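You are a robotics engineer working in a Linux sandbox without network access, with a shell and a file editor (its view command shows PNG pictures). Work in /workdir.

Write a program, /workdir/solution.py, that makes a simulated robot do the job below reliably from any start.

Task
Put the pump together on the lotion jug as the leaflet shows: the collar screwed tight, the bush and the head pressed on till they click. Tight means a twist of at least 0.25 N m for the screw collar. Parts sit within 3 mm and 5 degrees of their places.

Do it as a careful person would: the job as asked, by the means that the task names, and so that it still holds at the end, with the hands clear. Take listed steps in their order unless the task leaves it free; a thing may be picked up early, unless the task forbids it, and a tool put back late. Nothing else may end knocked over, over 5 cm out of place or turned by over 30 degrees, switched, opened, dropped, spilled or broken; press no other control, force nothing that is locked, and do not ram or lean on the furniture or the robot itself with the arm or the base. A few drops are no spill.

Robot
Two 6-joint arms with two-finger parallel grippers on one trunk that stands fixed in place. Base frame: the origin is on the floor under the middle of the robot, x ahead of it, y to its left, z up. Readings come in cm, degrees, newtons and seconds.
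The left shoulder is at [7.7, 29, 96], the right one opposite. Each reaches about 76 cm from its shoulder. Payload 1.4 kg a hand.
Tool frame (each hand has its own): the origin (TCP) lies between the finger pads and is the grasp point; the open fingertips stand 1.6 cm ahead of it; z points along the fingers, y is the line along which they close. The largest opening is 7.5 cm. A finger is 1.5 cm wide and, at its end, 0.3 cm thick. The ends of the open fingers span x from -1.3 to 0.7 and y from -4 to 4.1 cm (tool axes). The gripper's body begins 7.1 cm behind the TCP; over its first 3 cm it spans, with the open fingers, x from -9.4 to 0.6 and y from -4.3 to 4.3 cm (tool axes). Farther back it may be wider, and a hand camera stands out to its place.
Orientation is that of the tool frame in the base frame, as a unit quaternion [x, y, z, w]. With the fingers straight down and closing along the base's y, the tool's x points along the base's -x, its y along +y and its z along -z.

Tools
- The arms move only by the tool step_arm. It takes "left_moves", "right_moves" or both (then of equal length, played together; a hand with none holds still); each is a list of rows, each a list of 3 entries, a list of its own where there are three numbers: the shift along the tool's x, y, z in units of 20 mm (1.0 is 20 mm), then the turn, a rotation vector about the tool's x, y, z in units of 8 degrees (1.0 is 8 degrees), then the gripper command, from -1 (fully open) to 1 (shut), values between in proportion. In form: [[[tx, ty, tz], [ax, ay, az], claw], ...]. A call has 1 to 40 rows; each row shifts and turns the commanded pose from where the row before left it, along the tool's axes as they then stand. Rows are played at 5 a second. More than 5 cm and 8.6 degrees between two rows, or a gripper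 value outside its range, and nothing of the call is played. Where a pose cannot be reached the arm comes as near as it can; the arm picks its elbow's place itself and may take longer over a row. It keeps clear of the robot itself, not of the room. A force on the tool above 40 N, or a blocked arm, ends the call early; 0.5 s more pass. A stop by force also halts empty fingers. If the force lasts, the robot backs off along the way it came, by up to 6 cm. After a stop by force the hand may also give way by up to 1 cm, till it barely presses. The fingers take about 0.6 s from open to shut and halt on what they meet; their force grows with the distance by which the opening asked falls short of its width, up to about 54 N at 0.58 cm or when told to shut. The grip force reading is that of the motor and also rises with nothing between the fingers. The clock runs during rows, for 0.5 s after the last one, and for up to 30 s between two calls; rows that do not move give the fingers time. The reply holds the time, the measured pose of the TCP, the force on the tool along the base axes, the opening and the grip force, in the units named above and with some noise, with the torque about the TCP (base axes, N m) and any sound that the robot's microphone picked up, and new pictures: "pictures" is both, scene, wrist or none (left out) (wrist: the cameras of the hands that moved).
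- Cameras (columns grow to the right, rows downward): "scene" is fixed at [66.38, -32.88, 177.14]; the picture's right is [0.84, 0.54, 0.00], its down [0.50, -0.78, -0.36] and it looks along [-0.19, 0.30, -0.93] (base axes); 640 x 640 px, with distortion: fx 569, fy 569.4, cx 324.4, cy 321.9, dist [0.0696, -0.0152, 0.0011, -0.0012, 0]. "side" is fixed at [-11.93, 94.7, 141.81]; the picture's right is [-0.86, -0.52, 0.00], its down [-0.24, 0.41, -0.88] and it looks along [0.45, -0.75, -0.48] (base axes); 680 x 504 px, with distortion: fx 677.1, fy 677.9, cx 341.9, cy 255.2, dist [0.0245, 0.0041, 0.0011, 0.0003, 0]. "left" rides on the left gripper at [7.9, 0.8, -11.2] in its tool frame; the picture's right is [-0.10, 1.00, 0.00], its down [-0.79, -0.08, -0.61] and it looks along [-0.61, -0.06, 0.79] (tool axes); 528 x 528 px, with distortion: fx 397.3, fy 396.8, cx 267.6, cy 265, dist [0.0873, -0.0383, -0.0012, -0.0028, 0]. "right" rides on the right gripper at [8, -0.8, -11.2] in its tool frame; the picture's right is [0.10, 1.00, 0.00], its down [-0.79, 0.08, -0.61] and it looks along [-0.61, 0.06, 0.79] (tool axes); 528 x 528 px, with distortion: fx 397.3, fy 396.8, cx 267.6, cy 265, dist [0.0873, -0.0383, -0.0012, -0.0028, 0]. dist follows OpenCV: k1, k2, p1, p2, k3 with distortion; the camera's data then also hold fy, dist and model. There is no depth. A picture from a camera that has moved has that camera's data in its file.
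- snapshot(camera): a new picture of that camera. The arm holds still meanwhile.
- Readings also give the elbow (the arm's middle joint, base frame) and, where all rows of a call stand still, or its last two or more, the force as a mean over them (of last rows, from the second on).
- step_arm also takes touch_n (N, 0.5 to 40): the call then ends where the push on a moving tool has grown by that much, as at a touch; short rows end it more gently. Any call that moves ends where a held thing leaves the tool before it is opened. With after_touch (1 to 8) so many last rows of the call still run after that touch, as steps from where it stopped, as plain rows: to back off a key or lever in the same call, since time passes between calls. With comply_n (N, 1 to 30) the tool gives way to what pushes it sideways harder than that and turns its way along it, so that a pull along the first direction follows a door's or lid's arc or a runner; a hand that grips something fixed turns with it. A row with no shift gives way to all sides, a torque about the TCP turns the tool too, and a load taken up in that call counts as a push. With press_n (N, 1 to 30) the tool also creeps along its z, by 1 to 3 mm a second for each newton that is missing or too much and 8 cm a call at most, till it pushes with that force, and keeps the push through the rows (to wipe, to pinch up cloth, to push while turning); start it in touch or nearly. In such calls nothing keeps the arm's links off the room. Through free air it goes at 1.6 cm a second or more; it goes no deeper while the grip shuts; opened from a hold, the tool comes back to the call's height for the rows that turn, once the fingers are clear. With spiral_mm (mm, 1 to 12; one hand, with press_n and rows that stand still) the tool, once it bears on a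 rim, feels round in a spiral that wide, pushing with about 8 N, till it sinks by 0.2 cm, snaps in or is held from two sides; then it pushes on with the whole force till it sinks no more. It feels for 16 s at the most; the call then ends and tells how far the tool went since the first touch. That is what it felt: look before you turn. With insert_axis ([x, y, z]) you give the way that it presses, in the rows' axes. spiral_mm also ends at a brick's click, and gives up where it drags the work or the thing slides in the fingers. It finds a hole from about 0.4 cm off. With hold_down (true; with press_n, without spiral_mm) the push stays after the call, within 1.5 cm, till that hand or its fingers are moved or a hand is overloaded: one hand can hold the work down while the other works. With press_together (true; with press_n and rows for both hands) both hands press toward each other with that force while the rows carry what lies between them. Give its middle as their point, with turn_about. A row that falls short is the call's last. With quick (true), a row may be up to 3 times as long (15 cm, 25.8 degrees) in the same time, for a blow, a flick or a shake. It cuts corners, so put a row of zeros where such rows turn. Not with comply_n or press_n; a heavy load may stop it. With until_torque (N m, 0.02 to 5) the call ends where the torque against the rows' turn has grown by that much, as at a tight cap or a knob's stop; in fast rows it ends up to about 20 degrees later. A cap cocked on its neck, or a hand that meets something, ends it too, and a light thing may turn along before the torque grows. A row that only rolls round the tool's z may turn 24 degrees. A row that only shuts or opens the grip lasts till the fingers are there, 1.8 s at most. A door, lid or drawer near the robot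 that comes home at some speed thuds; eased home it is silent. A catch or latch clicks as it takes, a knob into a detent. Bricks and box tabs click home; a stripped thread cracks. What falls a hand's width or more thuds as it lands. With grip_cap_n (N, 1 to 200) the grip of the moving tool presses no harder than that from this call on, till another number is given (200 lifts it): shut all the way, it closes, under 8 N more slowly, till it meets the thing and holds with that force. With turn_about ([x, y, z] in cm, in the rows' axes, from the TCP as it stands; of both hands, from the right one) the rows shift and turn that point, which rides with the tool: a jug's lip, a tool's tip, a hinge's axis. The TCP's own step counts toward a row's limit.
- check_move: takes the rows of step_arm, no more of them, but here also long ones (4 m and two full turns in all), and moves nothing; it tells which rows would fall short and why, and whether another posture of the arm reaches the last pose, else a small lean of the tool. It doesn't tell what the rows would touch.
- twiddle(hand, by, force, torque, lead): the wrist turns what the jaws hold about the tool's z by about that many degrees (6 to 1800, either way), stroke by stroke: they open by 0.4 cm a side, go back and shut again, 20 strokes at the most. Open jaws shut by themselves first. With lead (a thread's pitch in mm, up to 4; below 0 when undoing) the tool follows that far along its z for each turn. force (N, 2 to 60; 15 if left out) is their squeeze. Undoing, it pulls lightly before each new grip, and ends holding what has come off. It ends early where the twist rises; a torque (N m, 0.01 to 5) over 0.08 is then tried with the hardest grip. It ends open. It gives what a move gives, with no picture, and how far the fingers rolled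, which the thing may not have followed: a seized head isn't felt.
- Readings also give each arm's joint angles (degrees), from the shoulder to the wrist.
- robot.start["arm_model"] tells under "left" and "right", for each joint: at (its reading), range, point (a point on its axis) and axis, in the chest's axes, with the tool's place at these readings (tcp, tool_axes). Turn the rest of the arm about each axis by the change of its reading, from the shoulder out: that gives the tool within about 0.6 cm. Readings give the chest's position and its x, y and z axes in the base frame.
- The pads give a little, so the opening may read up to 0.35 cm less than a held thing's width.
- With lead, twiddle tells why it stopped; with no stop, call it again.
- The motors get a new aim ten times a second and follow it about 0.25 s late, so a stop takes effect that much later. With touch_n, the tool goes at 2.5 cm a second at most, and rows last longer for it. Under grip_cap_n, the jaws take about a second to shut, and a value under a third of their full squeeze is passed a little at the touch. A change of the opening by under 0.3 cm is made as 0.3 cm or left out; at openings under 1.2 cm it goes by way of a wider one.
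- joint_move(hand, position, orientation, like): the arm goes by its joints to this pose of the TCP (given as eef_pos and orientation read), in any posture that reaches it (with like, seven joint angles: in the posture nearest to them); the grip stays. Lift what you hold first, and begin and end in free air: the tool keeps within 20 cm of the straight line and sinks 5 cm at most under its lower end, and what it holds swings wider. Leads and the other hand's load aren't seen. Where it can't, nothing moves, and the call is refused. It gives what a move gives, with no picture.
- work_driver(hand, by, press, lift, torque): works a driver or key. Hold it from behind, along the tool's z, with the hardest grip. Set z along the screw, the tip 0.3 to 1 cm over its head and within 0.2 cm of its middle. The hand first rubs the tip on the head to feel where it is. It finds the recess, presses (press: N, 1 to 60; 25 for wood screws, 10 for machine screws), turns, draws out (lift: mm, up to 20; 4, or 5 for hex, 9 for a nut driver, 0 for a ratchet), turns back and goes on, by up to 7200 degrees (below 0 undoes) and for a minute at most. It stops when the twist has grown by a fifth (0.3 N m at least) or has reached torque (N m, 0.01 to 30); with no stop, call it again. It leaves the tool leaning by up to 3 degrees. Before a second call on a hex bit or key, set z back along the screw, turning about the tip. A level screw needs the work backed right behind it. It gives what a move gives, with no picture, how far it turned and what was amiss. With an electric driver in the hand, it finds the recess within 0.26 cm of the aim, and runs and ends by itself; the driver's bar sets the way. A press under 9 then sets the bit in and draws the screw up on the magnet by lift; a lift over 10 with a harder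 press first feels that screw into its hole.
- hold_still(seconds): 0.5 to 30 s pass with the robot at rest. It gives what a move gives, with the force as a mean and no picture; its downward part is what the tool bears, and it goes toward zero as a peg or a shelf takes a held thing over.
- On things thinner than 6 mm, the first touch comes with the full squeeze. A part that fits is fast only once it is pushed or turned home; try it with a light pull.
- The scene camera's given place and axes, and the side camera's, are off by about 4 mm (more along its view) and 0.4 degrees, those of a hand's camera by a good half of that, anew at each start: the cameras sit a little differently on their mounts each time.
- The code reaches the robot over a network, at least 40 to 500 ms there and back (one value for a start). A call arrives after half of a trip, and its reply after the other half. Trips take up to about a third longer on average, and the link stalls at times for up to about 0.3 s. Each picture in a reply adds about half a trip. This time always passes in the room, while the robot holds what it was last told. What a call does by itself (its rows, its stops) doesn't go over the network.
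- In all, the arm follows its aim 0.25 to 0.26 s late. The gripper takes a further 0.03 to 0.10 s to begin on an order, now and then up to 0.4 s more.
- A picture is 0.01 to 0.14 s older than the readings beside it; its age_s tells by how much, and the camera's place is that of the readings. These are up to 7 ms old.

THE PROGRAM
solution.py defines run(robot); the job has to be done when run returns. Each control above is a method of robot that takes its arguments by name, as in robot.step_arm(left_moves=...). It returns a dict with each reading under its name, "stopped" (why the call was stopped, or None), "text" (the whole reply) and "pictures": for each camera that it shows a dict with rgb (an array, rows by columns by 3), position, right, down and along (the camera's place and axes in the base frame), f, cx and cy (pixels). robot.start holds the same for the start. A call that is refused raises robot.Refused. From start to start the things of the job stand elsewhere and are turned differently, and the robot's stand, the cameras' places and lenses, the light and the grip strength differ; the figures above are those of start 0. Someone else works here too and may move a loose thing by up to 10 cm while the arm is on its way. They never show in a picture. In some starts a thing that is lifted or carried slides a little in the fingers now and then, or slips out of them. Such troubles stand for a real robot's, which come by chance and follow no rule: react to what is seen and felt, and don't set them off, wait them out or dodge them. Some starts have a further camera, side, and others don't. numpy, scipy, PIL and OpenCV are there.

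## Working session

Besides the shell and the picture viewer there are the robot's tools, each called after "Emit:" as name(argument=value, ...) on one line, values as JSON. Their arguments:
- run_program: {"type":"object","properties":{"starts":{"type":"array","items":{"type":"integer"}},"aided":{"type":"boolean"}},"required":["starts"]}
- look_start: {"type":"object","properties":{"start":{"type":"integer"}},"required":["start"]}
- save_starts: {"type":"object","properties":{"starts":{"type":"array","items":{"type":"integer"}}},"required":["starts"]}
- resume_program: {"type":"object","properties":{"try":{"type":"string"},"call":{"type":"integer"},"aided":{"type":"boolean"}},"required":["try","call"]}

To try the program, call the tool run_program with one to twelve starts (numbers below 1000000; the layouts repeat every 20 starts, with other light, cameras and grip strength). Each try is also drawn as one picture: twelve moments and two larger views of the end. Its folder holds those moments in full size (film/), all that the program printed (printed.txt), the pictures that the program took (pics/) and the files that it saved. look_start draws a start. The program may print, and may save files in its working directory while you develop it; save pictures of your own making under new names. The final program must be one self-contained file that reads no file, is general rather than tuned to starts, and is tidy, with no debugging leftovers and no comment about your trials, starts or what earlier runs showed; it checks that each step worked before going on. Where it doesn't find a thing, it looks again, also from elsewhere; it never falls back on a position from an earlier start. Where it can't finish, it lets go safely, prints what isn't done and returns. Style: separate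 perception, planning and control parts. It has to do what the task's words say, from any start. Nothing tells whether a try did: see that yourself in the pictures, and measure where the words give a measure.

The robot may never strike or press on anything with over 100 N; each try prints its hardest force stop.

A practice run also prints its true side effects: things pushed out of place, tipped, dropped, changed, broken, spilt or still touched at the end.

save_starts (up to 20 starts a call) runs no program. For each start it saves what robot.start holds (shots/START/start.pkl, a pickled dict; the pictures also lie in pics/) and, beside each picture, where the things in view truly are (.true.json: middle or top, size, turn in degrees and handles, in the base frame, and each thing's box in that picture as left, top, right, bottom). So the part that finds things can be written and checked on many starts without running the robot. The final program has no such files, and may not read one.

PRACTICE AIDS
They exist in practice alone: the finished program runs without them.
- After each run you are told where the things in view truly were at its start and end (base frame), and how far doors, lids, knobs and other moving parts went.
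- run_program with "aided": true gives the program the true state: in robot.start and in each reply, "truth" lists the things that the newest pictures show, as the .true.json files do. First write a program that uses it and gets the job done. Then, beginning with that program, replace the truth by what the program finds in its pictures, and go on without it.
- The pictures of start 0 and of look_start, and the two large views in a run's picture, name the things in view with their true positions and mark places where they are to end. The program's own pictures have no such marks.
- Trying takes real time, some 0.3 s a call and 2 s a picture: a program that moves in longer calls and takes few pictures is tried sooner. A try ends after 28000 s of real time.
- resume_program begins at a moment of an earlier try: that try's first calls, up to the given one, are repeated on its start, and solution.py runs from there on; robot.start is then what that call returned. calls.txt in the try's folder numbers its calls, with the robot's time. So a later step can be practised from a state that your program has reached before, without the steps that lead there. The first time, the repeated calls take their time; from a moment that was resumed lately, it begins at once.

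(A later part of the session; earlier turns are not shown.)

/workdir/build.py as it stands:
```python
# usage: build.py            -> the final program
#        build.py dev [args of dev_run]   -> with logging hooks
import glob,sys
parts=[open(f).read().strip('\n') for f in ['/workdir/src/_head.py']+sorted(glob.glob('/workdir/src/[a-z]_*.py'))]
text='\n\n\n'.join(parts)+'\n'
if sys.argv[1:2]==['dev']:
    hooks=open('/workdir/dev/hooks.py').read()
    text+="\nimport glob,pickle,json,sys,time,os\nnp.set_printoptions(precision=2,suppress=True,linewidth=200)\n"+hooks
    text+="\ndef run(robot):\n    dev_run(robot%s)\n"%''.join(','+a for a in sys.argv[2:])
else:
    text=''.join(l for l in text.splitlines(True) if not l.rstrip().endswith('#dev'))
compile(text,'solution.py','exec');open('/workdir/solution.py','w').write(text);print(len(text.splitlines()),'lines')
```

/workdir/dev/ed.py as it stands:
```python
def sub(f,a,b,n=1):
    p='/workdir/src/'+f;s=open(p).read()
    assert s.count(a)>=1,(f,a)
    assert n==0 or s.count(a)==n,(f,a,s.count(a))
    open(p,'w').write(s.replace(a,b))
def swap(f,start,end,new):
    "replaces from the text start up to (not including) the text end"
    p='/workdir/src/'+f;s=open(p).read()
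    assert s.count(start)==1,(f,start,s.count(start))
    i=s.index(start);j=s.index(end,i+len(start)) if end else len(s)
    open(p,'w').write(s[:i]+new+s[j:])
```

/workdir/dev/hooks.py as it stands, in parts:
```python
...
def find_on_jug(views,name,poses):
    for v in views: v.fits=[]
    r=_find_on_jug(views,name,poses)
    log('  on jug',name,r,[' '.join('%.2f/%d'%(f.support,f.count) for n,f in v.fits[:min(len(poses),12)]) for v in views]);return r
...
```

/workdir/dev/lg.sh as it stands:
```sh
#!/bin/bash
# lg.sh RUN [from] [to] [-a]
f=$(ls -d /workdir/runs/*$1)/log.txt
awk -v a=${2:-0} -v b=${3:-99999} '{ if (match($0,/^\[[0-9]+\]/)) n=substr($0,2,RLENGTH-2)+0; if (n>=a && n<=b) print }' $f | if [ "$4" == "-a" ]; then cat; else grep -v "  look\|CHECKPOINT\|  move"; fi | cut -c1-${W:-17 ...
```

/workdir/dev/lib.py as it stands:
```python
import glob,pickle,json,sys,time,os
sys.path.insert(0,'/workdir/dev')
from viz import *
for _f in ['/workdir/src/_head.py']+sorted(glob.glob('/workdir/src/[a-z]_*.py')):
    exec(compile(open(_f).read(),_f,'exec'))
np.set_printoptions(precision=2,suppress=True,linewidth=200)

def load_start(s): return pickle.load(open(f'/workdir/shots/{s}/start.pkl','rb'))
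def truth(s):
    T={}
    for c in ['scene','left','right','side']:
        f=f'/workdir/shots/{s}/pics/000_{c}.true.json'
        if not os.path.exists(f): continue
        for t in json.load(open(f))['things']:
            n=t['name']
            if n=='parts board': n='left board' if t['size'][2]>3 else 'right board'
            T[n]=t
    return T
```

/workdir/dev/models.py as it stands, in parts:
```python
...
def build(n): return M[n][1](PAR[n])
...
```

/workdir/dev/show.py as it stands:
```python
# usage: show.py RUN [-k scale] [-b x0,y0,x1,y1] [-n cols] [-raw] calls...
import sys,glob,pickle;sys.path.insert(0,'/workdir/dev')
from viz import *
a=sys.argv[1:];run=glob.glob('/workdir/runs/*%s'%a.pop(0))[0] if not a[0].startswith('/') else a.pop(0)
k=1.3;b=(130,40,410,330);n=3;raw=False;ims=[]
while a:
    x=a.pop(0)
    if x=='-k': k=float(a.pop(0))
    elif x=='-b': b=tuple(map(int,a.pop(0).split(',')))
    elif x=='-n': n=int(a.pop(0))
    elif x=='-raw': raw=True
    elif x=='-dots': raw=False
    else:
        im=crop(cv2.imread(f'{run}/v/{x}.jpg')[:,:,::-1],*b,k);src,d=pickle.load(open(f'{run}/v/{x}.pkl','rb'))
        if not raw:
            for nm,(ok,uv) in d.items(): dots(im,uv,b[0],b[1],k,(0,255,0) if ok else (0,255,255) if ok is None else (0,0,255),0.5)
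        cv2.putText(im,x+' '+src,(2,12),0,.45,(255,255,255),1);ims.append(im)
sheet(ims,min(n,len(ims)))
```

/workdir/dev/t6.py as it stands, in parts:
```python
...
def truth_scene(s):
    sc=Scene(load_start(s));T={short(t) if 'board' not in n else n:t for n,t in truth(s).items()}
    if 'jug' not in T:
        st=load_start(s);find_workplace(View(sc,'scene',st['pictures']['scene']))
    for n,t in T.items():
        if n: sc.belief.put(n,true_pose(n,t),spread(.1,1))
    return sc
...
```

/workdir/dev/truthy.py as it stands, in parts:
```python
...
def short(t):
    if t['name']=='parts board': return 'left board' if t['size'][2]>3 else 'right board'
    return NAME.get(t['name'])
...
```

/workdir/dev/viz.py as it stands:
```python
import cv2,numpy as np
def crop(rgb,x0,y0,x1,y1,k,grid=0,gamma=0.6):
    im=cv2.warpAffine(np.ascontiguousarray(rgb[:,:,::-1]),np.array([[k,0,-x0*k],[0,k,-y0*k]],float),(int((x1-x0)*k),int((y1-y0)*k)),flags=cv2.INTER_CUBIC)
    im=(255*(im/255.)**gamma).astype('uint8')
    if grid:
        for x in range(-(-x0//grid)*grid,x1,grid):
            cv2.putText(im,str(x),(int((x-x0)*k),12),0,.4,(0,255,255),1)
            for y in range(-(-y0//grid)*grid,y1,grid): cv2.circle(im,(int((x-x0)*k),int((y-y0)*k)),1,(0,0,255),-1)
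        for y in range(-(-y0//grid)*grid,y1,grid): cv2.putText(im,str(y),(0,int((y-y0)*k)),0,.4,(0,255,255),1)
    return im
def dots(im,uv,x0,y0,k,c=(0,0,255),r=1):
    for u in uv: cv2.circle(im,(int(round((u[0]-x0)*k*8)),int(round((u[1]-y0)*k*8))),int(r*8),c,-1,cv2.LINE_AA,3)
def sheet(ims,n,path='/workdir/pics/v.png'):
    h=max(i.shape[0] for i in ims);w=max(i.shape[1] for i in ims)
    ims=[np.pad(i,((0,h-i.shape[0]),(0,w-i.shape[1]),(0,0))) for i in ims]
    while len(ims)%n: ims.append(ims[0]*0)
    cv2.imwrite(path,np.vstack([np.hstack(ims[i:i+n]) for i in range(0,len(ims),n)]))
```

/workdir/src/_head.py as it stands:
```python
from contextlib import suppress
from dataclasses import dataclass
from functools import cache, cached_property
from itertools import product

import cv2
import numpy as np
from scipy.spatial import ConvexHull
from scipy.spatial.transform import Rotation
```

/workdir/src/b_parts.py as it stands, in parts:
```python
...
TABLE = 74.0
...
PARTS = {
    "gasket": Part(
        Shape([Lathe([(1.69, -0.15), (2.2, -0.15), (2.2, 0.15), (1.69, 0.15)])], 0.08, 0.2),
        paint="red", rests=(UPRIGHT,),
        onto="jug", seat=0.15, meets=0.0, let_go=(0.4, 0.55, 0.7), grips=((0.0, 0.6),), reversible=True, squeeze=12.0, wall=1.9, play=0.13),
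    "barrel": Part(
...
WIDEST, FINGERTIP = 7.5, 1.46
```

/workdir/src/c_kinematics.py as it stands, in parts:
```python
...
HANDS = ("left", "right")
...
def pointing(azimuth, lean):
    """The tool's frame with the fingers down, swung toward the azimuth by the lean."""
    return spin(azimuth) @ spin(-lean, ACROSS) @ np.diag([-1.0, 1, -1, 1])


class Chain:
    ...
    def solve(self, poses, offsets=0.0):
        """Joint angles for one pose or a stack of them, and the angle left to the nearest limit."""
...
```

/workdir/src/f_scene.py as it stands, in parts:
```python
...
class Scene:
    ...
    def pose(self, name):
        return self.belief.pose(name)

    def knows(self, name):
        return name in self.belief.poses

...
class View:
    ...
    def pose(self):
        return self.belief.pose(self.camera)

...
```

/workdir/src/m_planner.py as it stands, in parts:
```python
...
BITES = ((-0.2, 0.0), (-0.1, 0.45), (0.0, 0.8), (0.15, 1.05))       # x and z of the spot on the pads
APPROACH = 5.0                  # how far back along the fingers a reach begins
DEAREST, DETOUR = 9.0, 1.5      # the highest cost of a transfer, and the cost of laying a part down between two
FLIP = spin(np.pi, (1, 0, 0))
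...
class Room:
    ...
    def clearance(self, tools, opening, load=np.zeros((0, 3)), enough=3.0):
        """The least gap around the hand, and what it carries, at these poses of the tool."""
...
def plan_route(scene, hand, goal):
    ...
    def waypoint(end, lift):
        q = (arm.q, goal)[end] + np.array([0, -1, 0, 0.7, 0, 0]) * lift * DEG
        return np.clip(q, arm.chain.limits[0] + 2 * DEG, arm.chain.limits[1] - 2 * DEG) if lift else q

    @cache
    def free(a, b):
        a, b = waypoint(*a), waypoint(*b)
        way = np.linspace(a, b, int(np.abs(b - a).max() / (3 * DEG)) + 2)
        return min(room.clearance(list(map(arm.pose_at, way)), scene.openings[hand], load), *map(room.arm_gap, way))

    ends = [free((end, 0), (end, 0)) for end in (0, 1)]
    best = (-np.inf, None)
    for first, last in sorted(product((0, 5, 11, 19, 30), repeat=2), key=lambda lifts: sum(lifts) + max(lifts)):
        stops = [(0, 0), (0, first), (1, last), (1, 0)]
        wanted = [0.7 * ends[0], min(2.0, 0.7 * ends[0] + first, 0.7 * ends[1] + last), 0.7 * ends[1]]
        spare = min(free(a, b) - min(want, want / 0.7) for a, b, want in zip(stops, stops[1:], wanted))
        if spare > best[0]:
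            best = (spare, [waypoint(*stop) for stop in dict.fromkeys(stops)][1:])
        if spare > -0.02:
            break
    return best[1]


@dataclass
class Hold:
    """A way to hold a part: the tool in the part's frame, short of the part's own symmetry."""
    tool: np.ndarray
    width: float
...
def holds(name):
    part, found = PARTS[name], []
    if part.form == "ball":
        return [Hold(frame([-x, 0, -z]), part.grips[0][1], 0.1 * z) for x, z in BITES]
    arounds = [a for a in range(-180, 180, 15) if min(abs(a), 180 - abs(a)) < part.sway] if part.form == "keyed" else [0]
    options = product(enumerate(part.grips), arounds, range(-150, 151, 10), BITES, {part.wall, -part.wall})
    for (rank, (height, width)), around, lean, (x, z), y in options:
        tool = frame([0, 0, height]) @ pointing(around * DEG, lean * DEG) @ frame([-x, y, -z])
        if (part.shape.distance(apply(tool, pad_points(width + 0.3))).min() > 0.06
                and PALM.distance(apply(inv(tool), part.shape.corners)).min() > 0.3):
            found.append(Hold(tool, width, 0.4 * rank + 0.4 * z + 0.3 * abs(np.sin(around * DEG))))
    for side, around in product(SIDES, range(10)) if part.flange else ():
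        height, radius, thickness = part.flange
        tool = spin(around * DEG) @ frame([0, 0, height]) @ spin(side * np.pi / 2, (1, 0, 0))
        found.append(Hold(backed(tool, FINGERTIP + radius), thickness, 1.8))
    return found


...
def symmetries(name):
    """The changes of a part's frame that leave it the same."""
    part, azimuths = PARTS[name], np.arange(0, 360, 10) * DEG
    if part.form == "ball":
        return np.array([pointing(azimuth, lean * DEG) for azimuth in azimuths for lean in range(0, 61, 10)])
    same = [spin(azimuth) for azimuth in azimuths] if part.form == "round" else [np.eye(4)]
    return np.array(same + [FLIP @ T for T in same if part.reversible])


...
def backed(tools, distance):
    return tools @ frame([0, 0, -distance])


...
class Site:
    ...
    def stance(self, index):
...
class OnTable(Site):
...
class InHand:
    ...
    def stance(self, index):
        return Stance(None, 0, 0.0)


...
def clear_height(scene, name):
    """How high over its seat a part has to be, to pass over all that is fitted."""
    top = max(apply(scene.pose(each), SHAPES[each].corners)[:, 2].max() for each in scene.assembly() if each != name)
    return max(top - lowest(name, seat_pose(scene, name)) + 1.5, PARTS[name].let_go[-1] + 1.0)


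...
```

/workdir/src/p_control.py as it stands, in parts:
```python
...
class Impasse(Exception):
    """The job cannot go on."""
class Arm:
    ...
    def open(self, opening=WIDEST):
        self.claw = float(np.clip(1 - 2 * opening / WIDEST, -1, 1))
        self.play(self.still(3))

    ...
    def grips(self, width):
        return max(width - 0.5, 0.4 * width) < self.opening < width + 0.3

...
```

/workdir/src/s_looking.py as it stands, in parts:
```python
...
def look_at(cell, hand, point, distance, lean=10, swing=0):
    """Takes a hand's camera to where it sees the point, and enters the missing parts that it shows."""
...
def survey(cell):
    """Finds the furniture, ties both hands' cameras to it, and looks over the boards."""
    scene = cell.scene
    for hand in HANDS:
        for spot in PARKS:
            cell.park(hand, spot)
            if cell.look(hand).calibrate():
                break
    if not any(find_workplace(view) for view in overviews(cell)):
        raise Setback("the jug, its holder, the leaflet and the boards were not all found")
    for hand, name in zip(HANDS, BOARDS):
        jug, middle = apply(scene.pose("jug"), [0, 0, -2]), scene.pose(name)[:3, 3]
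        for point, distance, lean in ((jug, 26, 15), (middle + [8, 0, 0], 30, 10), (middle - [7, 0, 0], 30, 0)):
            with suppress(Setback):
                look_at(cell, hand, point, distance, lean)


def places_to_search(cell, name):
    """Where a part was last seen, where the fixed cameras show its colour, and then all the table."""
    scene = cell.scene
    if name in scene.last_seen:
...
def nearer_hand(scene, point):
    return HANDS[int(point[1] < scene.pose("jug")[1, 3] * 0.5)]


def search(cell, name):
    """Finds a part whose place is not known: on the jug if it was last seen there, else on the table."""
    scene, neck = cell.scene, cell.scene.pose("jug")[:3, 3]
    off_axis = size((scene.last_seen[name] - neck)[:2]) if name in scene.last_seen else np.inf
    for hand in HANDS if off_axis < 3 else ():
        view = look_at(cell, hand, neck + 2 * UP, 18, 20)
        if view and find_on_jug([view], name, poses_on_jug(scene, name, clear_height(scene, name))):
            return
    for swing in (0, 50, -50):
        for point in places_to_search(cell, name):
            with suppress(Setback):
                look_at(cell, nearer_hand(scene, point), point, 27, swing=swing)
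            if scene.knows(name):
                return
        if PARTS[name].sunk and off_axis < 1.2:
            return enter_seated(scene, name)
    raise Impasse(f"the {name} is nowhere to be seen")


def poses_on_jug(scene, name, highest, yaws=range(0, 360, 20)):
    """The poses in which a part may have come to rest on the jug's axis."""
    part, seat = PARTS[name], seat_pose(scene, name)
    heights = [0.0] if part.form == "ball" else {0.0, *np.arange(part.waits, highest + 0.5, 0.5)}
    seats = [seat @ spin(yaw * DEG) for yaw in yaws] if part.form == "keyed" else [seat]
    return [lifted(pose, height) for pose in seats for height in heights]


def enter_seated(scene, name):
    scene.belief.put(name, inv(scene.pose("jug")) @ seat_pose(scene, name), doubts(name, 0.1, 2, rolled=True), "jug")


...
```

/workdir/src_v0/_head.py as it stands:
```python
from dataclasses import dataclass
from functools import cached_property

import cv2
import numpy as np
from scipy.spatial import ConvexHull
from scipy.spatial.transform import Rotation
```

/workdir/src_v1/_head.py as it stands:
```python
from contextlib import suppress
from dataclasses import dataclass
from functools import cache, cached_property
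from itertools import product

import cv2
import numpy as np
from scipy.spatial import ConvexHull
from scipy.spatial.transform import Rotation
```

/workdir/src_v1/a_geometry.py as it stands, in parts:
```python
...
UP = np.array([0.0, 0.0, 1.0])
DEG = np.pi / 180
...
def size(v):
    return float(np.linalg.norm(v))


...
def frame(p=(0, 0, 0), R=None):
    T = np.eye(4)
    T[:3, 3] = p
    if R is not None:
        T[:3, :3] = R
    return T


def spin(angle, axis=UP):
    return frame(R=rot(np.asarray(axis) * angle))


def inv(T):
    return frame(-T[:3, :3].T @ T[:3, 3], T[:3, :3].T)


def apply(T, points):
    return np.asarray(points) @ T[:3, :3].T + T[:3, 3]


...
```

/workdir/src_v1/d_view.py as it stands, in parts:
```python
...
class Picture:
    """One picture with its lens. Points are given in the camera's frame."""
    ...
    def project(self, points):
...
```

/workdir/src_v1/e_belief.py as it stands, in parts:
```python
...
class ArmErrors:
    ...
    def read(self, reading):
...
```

View /workdir/runs/023_start0/film.png

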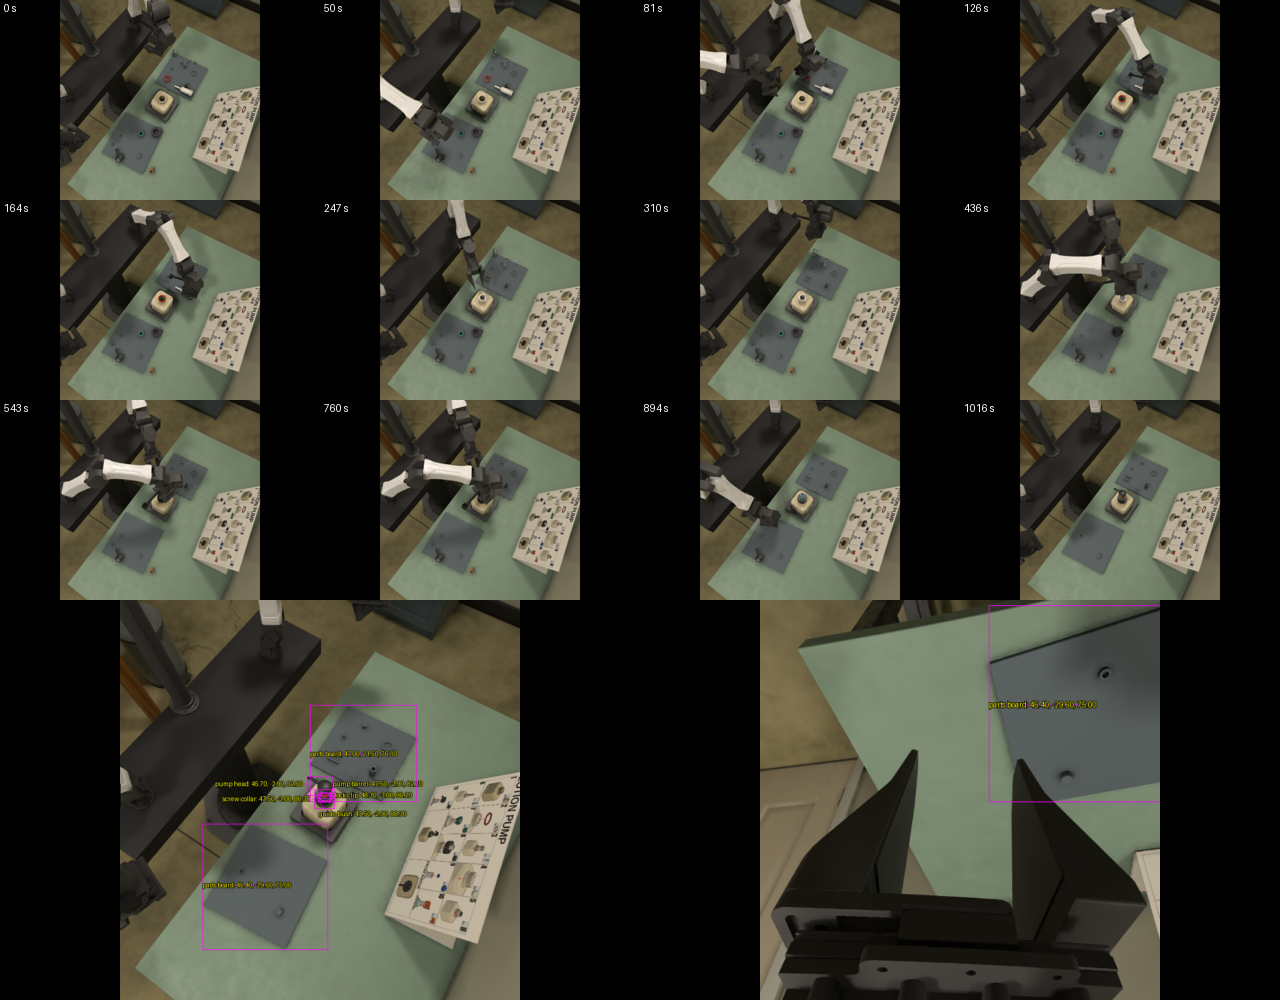

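```bash
cd /workdir && python - <<'EOF'
import pickle
for c in (17,29,42,47,57):
    st=pickle.load(open(f'runs/020_start1/ck/{c}.pkl','rb'));t=st['truth'].get('piston');print(c,t and (t['centre'],t['tilt'],t['call']))
for r,c in (('020_start0',251),('020_start0',381),('023_start0',509),('020_start4',350)):
    st=pickle.load(open(f'runs/{r}/ck/{c}.pkl','rb'));print(r,c,[(n,st['truth'][n]['centre'],st['truth'][n]['yaw'],st['truth'][n]['call']) for n in ('jug','holder')])
EOF
cat dev/truthy.py; W=260 dev/lg.sh 020_start1 0 29 -a | grep -v TRUTH | cut -c1-240
```

```text
17 ([51.4, 8.1, 78.3], 0, 17)
29 ([51.4, 8.1, 78.3], 0, 29)
42 ([54.5, 3.6, 75.1], 94, 42)
47 ([54.5, 3.6, 75.1], 94, 47)
57 ([54.5, 3.6, 75.1], 94, 57)
020_start0 251 [('jug', [47.5, -3.0, 80.9], -90.0, 251), ('holder', [47.5, -3.0, 75.5], -90.0, 251)]
020_start0 381 [('jug', [47.5, -3.0, 80.9], -93.0, 381), ('holder', [47.5, -3.0, 75.5], -90.0, 381)]
023_start0 509 [('jug', [47.5, -3.0, 80.9], -93.0, 509), ('holder', [47.5, -3.0, 75.5], -90.0, 509)]
020_start4 350 [('jug', [47.5, 2.0, 80.9], -93.0, 350), ('holder', [47.5, 2.0, 75.5], -90.0, 350)]
NAME={'neck gasket':'gasket','pump barrel':'barrel','steel ball':'steel ball','pump spring':'spring','pump piston':'piston','guide bush':'bush','screw collar':'collar','blue ball':'blue ball','lock clip':'clip','pump head':'head','lotion jug':'jug','jug holder':'holder','leaflet':'leaflet','left board':'left board','right board':'right board'}
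def short(t):
    if t['name']=='parts board': return 'left board' if t['size'][2]>3 else 'right board'
    return NAME.get(t['name'])
def true_pose(n,t):
    c=np.array(t['centre'],float);y=t['yaw']*DEG
    if 'board' in n: return frame([c[0],c[1],74.8])@spin(y+np.pi/2)
    if n=='leaflet': return frame([c[0],c[1],74])@spin(y+np.pi/2)
    if n=='holder': return frame([c[0],c[1],74])
    if n=='jug': return frame([c[0],c[1],86.6])@spin(y+np.pi/2)
    if n in('barrel','piston','spring','bush','collar') and t['tilt']>45: return frame(c)@spin(y-np.pi/2)@spin(t['tilt']*DEG,ACROSS)
    if n=='head': return frame(c)@spin(y-np.pi/2)@frame([-1.85,0,0])
    if n=='clip': return frame(c)@spin(y-np.pi/2)@frame([.72,0,0])
    return frame(c)
def true_point(n,T):
    return apply(T,{'head':[1.85,0,0],'clip':[-.72,0,0],'jug':[0,0,-5.75],'holder':[0,0,1.5],'leaflet':[0,0,13.25],'left board':[0,0,1.3],'right board':[0,0,.2]}.get(n,[0,0,0]))
def truth2(s): return {NAME[n]:t for n,t in truth(s).items() if n in NAME}
[6]   look left right board 0.82/2/320, holder 0.89/1/161, leaflet 0.84/1/107, jug 0.77/2/320
[6]   look left holder 0.90/0/161, right board 0.81/0/320, leaflet 0.84/0/107, jug 0.76/1/320
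[6]   found collar [ 62.12 -25.    75.71] tilt 16 support 0.82
[8]   look left holder 0.95/0/19, left board 0.87/3/320, leaflet 0.94/5/126
[8]   found spring [58.54 29.89 77.05] tilt 0 support 0.69
[10]   look left holder 0.72/1/105, left board 0.79/2/320, spring? 0.77/1/50
[10]   found gasket [45.48 12.34 75.75] tilt 0 support 0.83
[10]   found steel ball [51.38 31.68 75.5 ] tilt 0 support 0.69
[13]   look right left board 0.77/0/320, holder 0.92/9/156, leaflet 0.84/0/139, jug 0.74/1/320
[13]   look right holder 0.94/1/156, left board 0.77/0/320, leaflet 0.84/0/139, jug 0.75/1/320, gasket 0.74/1/116, collar 0.70/2/156
[15]   look right right board 0.91/3/281, leaflet 0.61/1/44, collar 0.67/2/320
[17]   look right right board 0.85/3/320, collar 0.70/0/155
[17]   found bush [ 56.74 -30.31  75.7 ] tilt 0 support 0.68
[17]   found clip [ 55.6  -37.09  75.78] tilt 0 support 0.84
[17]   found head [ 43.7  -39.68  76.21] tilt 0 support 0.79
[17] KNOWN ['gasket', 'steel ball', 'spring', 'bush', 'collar', 'clip', 'head']
[17] CHECKPOINT survey 17 real 69 cpu 37
[17] gasket OnJug l 1.9 -80/40>-40/40 h0.7 w0.6
[17] CHECKPOINT before take gasket 17 real 70 cpu 38
[21]   look left holder 0.84/6/320, left board 0.74/7/293, right board 0.75/0/159, leaflet 0.82/3/45, jug? 0.42/0/140, jug? 0.43/0/148, gasket 0.96/0/320
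[23]   look left holder 0.77/2/320, left board 0.67/2/287, right board 0.75/0/145, leaflet 0.89/1/27, jug? 0.43/0/125, jug? 0.44/0/125, gasket 0.90/2/320
[25]   look left holder 0.73/1/320, left board 0.65/2/248, right board? 0.72/0/93, leaflet 0.89/1/24, jug? 0.29/0/57, gasket 0.89/1/320
[26] grasp error [-0.09 -0.16  0.11 -0.14 -0.   -0.11]
[27] opening 0.62 0.60
[29]   look left holder 0.63/1/256, left board 0.69/1/294, right board? 0.49/0/80, leaflet 0.90/0/26, jug? 0.22/0/83, gasket 0.84/1/320
[29] gasket OnJug l 0.6 ->-40/40 h0.4 w0.7
[29] CHECKPOINT before put_on gasket 29 real 79 cpu 39
```

```bash
cd /workdir && python dev/show.py 020_start1 -n 4 -k 0.7 6 8 10 13 15 17 21 29
```

```text
(no output)
```

View /workdir/pics/v.png

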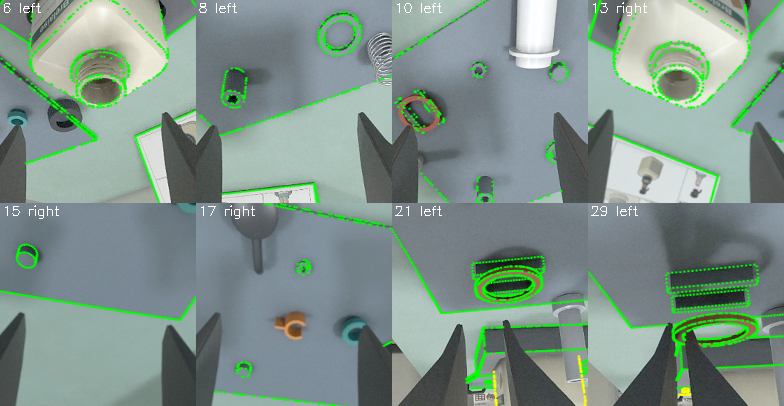

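```bash
cd /workdir && cat > /tmp/e.py <<'EOF'
exec(open('/workdir/dev/ed.py').read())
swap('m_planner.py','    @cache\n    def free(a, b):','@dataclass\nclass Hold','''    @cache
    def free(a, b):
        way = np.linspace(waypoint(*a), waypoint(*b), int(np.abs(waypoint(*b) - waypoint(*a)).max() / (3 * DEG)) + 2)
        tools = list(map(arm.pose_at, way))
        height = min(apply(tool, np.vstack([load, FINGERTIP * UP]))[:, 2].min() for tool in tools) - TABLE
        high_enough = 2.0 + 0.25 * (height - CRUISE) if a[0] != b[0] else np.inf
        return min(room.clearance(tools, scene.openings[hand], load), *map(room.arm_gap, way), high_enough)

    ends = [free((end, 0), (end, 0)) for end in (0, 1)]
    best = (-np.inf, None)
    for first, last in sorted(product((0, 5, 11, 19, 30), repeat=2), key=lambda lifts: sum(lifts) + max(lifts)):
        stops = [(0, 0), (0, first), (1, last), (1, 0)]
        wanted = [0.7 * ends[0], min(2.0, 0.7 * ends[0] + first, 0.7 * ends[1] + last), 0.7 * ends[1]]
        spare = min(free(a, b) - min(want, want / 0.7) for a, b, want in zip(stops, stops[1:], wanted))
        if spare > best[0]:
            best = (spare, [waypoint(*stop) for stop in dict.fromkeys(stops)][1:])
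        if spare > -0.02:
            break
    return best[1]


''')
sub('m_planner.py','''DEAREST, DETOUR''','''CRUISE = 9.5                    # height over the table at which the hands travel, above any loose part
DEAREST, DETOUR''')
sub('s_looking.py','''                look_at(cell, hand, point, distance, lean)

''','''                look_at(cell, hand, point, distance, lean)
    for name in PARTS:
        if not scene.knows(name):
            search_table(cell, name)

''')
swap('s_looking.py','def search(cell, name):','def poses_on_jug','''def search_table(cell, name, swing=0):
    for point in places_to_search(cell, name):
        with suppress(Setback):
            look_at(cell, nearer_hand(cell.scene, point), point, 27, swing=swing)
        if cell.scene.knows(name):
            return True
    return False


def search(cell, name):
    """Finds a part whose place is not known: on the jug if it was last seen there, else on the table."""
    scene, neck = cell.scene, cell.scene.pose("jug")[:3, 3]
    off_axis = size((scene.last_seen[name] - neck)[:2]) if name in scene.last_seen else np.inf
    for hand in HANDS if off_axis < 3 else ():
        view = look_at(cell, hand, neck + 2 * UP, 18, 20)
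        if view and find_on_jug([view], name, poses_on_jug(scene, name, clear_height(scene, name))):
            return
    for swing in (0, 50, -50):
        if search_table(cell, name, swing):
            return
        if PARTS[name].sunk and off_axis < 1.2:
            return enter_seated(scene, name)
    raise Impasse(f"the {name} is nowhere to be seen")


''')
EOF
python /tmp/e.py; cat > /tmp/t.py <<'EOF'
exec(open('/workdir/dev/t6.py').read().split("if __name__")[0])
ims=[]
for s in (3,8,19,5):
    T=truth(s);st=load_start(s)
    print(s,{short(t):(t['centre'],t['yaw'],t['tilt']) for n,t in T.items() if short(t) in('barrel','steel ball','left board','leaflet','jug')})
    P=Picture(st['pictures']['scene']);c=np.array(T['pump barrel']['centre'] if s!=19 else T['steel ball']['centre'])
    x,y=P.project(apply(inv(P.told_pose),c)).astype(int);im=np.pad(P.rgb,((80,80),(80,80),(0,0)))[y:y+160,x:x+160]
    ims.append(cv2.resize(im,None,fx=2,fy=2,interpolation=cv2.INTER_CUBIC))
cv2.imwrite('/workdir/pics/v.png',np.hstack(ims)[:,:,::-1])
EOF
python /tmp/t.py
```

```text
3 {'barrel': ([69.6, 33.0, 75.7], 173.0, 84), 'steel ball': ([57.3, 38.2, 75.5], -23.0, 0), 'left board': ([45.3, 27.3, 76.1], -91.0, 0)}
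8 {'barrel': ([76.9, 30.4, 75.7], 159.0, 84), 'steel ball': ([62.5, 22.9, 75.5], -8.0, 0), 'jug': ([52.5, -3.0, 80.9], -90.0, 0), 'left board': ([51.4, 28.2, 76.1], -86.0, 0)}
19 {'barrel': ([60.7, 4.9, 76.5], -43.0, 84), 'steel ball': ([65.7, 24.8, 74.7], 11.0, 0)}
5 {'barrel': ([57.2, 43.8, 75.8], 76.0, 85), 'steel ball': ([37.2, 40.6, 75.5], 71.0, 0), 'left board': ([41.7, 36.1, 76.1], -96.0, 0), 'jug': ([42.5, 7.0, 80.9], -90.0, 0)}
```

View /workdir/pics/v.png

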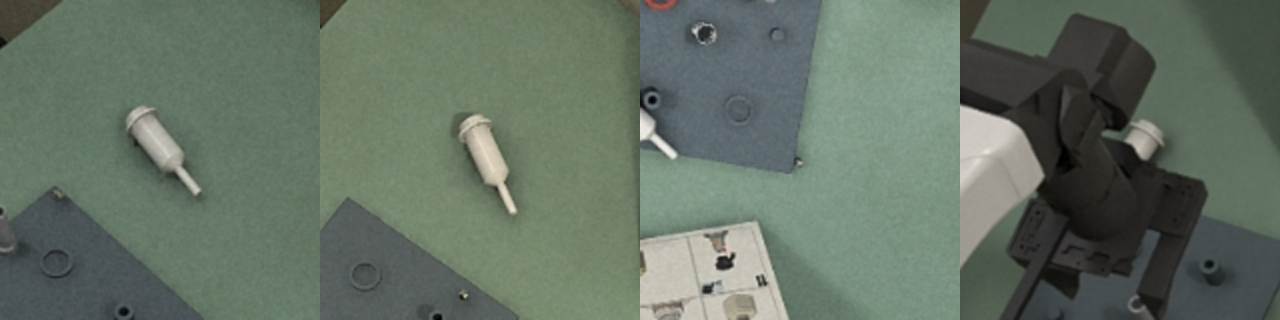

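```bash
cd /workdir && cat > /tmp/e.py <<'EOF'
exec(open('/workdir/dev/ed.py').read())
sub('m_planner.py','''        return np.array([pointing(azimuth, lean * DEG) for azimuth in azimuths for lean in range(0, 61, 10)])
''','''        return np.array([spin(azimuth) @ spin(cant * DEG, (1, 0, 0)) @ pointing(0, lean * DEG)
                         for azimuth, cant, lean in product(azimuths, (0, 22, -22), range(0, 61, 10))])
''')
sub('m_planner.py','''        return [Hold(frame([-x, 0, -z]), part.grips[0][1], 0.1 * z) for x, z in BITES]
''','''        return [Hold(frame([-x, 0, -z]), part.grips[0][1], 0.1 * z + 4 * max(x - 0.15, 0)) for x, z in BITES + TIP_BITES]
''')
sub('m_planner.py','''APPROACH = 5.0 ''','''TIP_BITES = ((0.35, 1.2), (0.5, 1.3))
STEEPEST_CANT = 0.85            # sine of the angle by which one finger may be above the other
APPROACH = 5.0 ''')
sub('m_planner.py','< 0.45','< STEEPEST_CANT',2)
EOF
python /tmp/e.py; cat > /tmp/t.py <<'EOF'
exec(open('/workdir/dev/t6.py').read().split("if __name__")[0])
for s,n in ((19,'steel ball'),(8,'barrel'),(3,'barrel'),(5,'barrel')):
    sc=truth_scene(s);t0=time.time();site=OnTable(sc,'left',n,sc.pose(n),holds(n));out=[]
    for i in np.argsort(site.rough.min(1)+[h.cost for h in site.holds])[:60]:
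        if not np.isfinite(site.rough[i].min()): break
        st=site.stance(i);h=site.holds[i];T=st.tool
        out.append((round(st.cost+h.cost,1),'w%.1f open %.1f'%(h.width,st.opening),'lean %.0f cant %.0f'%(np.arccos(-T[2,2])/DEG,np.arcsin(T[2,1])/DEG),'clear %.2f'%site.room.clearance([T,backed(T,1.5),backed(T,5)],st.opening),'room %.1f'%(sc.arms['left'].solve(T)[1]/DEG),'part in tool',(inv(T)@sc.pose(n))[:3,3].round(1).tolist(),(sc.arms['left'].solve(T)[0]/DEG).round().tolist()))
    print(s,n,time.time()-t0)
    for o in sorted(out)[:5]: print('  ',*o)
EOF
python /tmp/t.py
```

```text
19 steel ball 1.2344918251037598
   5.4 w1.4 open 2.2 lean 22 cant -22 clear 0.04 room 13.9 part in tool [0.5, 0.0, 1.3] [0.0, 68.0, 55.0, 36.0, 90.0, 90.0]
   5.4 w1.4 open 2.9 lean 50 cant 0 clear -0.04 room 10.0 part in tool [0.3, 0.0, 1.2] [14.0, 73.0, 49.0, 31.0, 133.0, 53.0]
   8.6 w1.4 open 2.2 lean 22 cant -22 clear -0.19 room 13.6 part in tool [0.1, 0.0, 1.0] [1.0, 68.0, 54.0, 36.0, 90.0, 91.0]
   13.9 w1.4 open 2.2 lean 22 cant -22 clear -0.43 room 13.2 part in tool [0.0, 0.0, 0.8] [1.0, 69.0, 54.0, 36.0, 90.0, 91.0]
8 barrel 0.3936116695404053
   7.6 w1.0 open 1.8 lean 40 cant 40 clear 0.16 room 5.1 part in tool [4.1, 0.0, 1.0] [5.0, 80.0, 40.0, 20.0, 84.0, -106.0]
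   8.0 w1.0 open 1.8 lean 47 cant -40 clear 0.07 room 5.3 part in tool [-3.6, 0.0, 2.4] [2.0, 79.0, 40.0, 14.0, 101.0, 71.0]
   8.2 w1.0 open 1.8 lean 53 cant -40 clear 0.04 room 8.6 part in tool [-3.3, 0.0, 3.1] [5.0, 78.0, 46.0, 7.0, 113.0, 73.0]
   8.6 w1.0 open 1.8 lean 59 cant -40 clear 0.03 room 9.0 part in tool [-2.9, -0.0, 3.6] [8.0, 79.0, 47.0, 3.0, 125.0, 73.0]
   9.8 w1.0 open 1.8 lean 40 cant 40 clear -0.01 room 4.1 part in tool [4.0, 0.0, 0.8] [5.0, 81.0, 37.0, 21.0, 84.0, -106.0]
3 barrel 0.41671228408813477
   2.2 w0.3 open 1.8 lean 40 cant 6 clear 0.80 room 13.0 part in tool [-0.0, -4.9, 3.2] [-7.0, 66.0, 53.0, 20.0, 85.0, -15.0]
   2.2 w0.3 open 1.8 lean 41 cant 6 clear 0.69 room 14.9 part in tool [0.0, -4.9, 3.2] [-8.0, 65.0, 56.0, 18.0, 85.0, -15.0]
   2.2 w0.3 open 1.8 lean 42 cant 6 clear 0.67 room 16.7 part in tool [0.0, -4.9, 3.2] [-8.0, 64.0, 58.0, 15.0, 85.0, -15.0]
   2.2 w0.3 open 1.8 lean 43 cant 6 clear 0.62 room 18.5 part in tool [0.0, -4.9, 3.2] [-8.0, 64.0, 61.0, 13.0, 84.0, -15.0]
   2.2 w0.3 open 1.8 lean 44 cant 6 clear 0.62 room 20.3 part in tool [0.0, -4.9, 3.2] [-8.0, 63.0, 63.0, 10.0, 84.0, -15.0]
5 barrel 0.6738920211791992
   0.3 w3.2 open 4.7 lean 35 cant 0 clear 0.38 room 29.7 part in tool [2.6, 0.0, -1.6] [-17.0, 58.0, 73.0, 18.0, 73.0, -26.0]
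   0.5 w3.2 open 4.7 lean 25 cant 0 clear 1.20 room 13.8 part in tool [3.0, 0.0, -0.3] [-15.0, 65.0, 55.0, 38.0, 78.0, -27.0]
   0.5 w3.2 open 4.7 lean 35 cant 0 clear 0.81 room 30.3 part in tool [2.7, 0.0, -1.2] [-17.0, 57.0, 74.0, 18.0, 73.0, -26.0]
   0.5 w3.2 open 4.7 lean 45 cant 0 clear 0.43 room 44.6 part in tool [2.3, 0.0, -2.1] [-18.0, 54.0, 87.0, -1.0, 68.0, -24.0]
   0.6 w3.2 open 4.7 lean 25 cant 0 clear 1.49 room 13.6 part in tool [3.2, 0.0, -0.0] [-15.0, 65.0, 54.0, 39.0, 78.0, -27.0]
```

```bash
cd /workdir && sed -i 's/product(azimuths, (0, 22, -22), range(0, 61, 10))/product(azimuths, (0, 18, -18, 30, -30), range(0, 61, 10))/' src/m_planner.py && (OMP_NUM_THREADS=1 python dev/t6.py 0,3,5,8 > /tmp/a.txt 2>&1 & OMP_NUM_THREADS=1 python dev/t6.py 19,11,14,2 > /tmp/b.txt 2>&1; wait; cat /tmp/a.txt /tmp/b.txt | cut -c1-620)
```

```text
0 barrel RELAY OnTable l 4.8 4/26>24/26 h0.0 w3.2 to [40. 42.] tilt 84 then OnJug l 2.7 24/4>-40/80 h3.4 w3.2 (6s) | press r20 | screw r15 | clip RELAY OnTable r 4.1 -41/30>-70/30 h0.0 w2.6 to [ 38. -23.] tilt 0 then OnJug r 1.1 80/30>0/30 h0.1 w2.6 (2s)
3 barrel RELAY OnTable l 6.6 -7/41>54/11 h0.0 w0.3 to [44. 28.] tilt 84 then OnJug l 2.7 -36/44>79/40 h4.0 w3.2 (12s) | press r20 | screw r20
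5 barrel RELAY OnTable l 7.0 -104/26>18/25 h0.0 w0.3 to [61. 15.] tilt 84 then OnJug l 2.6 -72/44>70/40 h4.0 w3.2 (9s) | press l10 | screw l10 | clip RELAY OnTable r 2.9 5/0>100/0 h0.0 w2.6 to [ 40. -17.] tilt 0 then OnJug l 0.8 -80/30>0/30 h0.1 w2.6 (2s)
8 barrel RELAY OnTable l 12.3 -116/40>25/12 h0.0 w1.0 to [46. 11.] tilt 84 then OnJug r 2.8 24/44>-90/40 h4.0 w3.2 (5s) | press r25 | screw r30 | head RELAY OnTable r 3.4 -21/40>49/40 h0.0 w3.8 to [ 49. -29.] tilt 0 then OnJug r 0.8 -56/30>30/30 h0.0 w3.8 (3s)
19 barrel RELAY OnTable l 6.6 -43/32>42/6 h0.0 w0.3 to [44. 36.] tilt 84 then OnJug l 2.8 -48/4>-40/80 h3.4 w3.2 (9s) | steel ball OnJug l 4.8 60/27>-40/50 h7.9 w1.4 (2s) | press r20 | screw r15
11 barrel OnJug l 4.1 -53/43>89/40 h4.0 w3.2 (0s) | spring RELAY OnTable l 4.0 16/10>85/10 h0.0 w2.5 to [52. 28.] tilt 90 then OnJug l 1.6 -95/30>-31/60 h4.8 w2.5 (8s) | press r30 | screw r30 | clip RELAY OnTable r 7.8 53/50>-30/50 h0.0 w2.6 to [ 44. -23.] tilt 0 then OnJug r 1.0 0/40>-1/40 h0.1 w2.6 (2s) | head RELAY OnTable r 2.5 64/0>-22/0 h0.0 w3.8 to [ 49. -24.] tilt 0 then OnJug r 0.6 23/40>-1/40 h0.0 w3.8 (3s)
14 barrel OnJug l 5.7 38/20>-0/90 h3.4 w3.2 (3s) | press r15 | screw r10
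2 barrel OnJug l 3.8 -59/16>-0/80 h3.4 w3.2 (0s) | bush RELAY OnTable r 3.3 88/20>42/41 h0.0 w3.2 to [36. 17.] tilt 69 then OnJug l 0.9 42/19>-40/50 h0.7 w3.2 (13s) | press l10 | screw l10
```

```bash
cd /workdir && python build.py dev
```

```text
2660 lines
```

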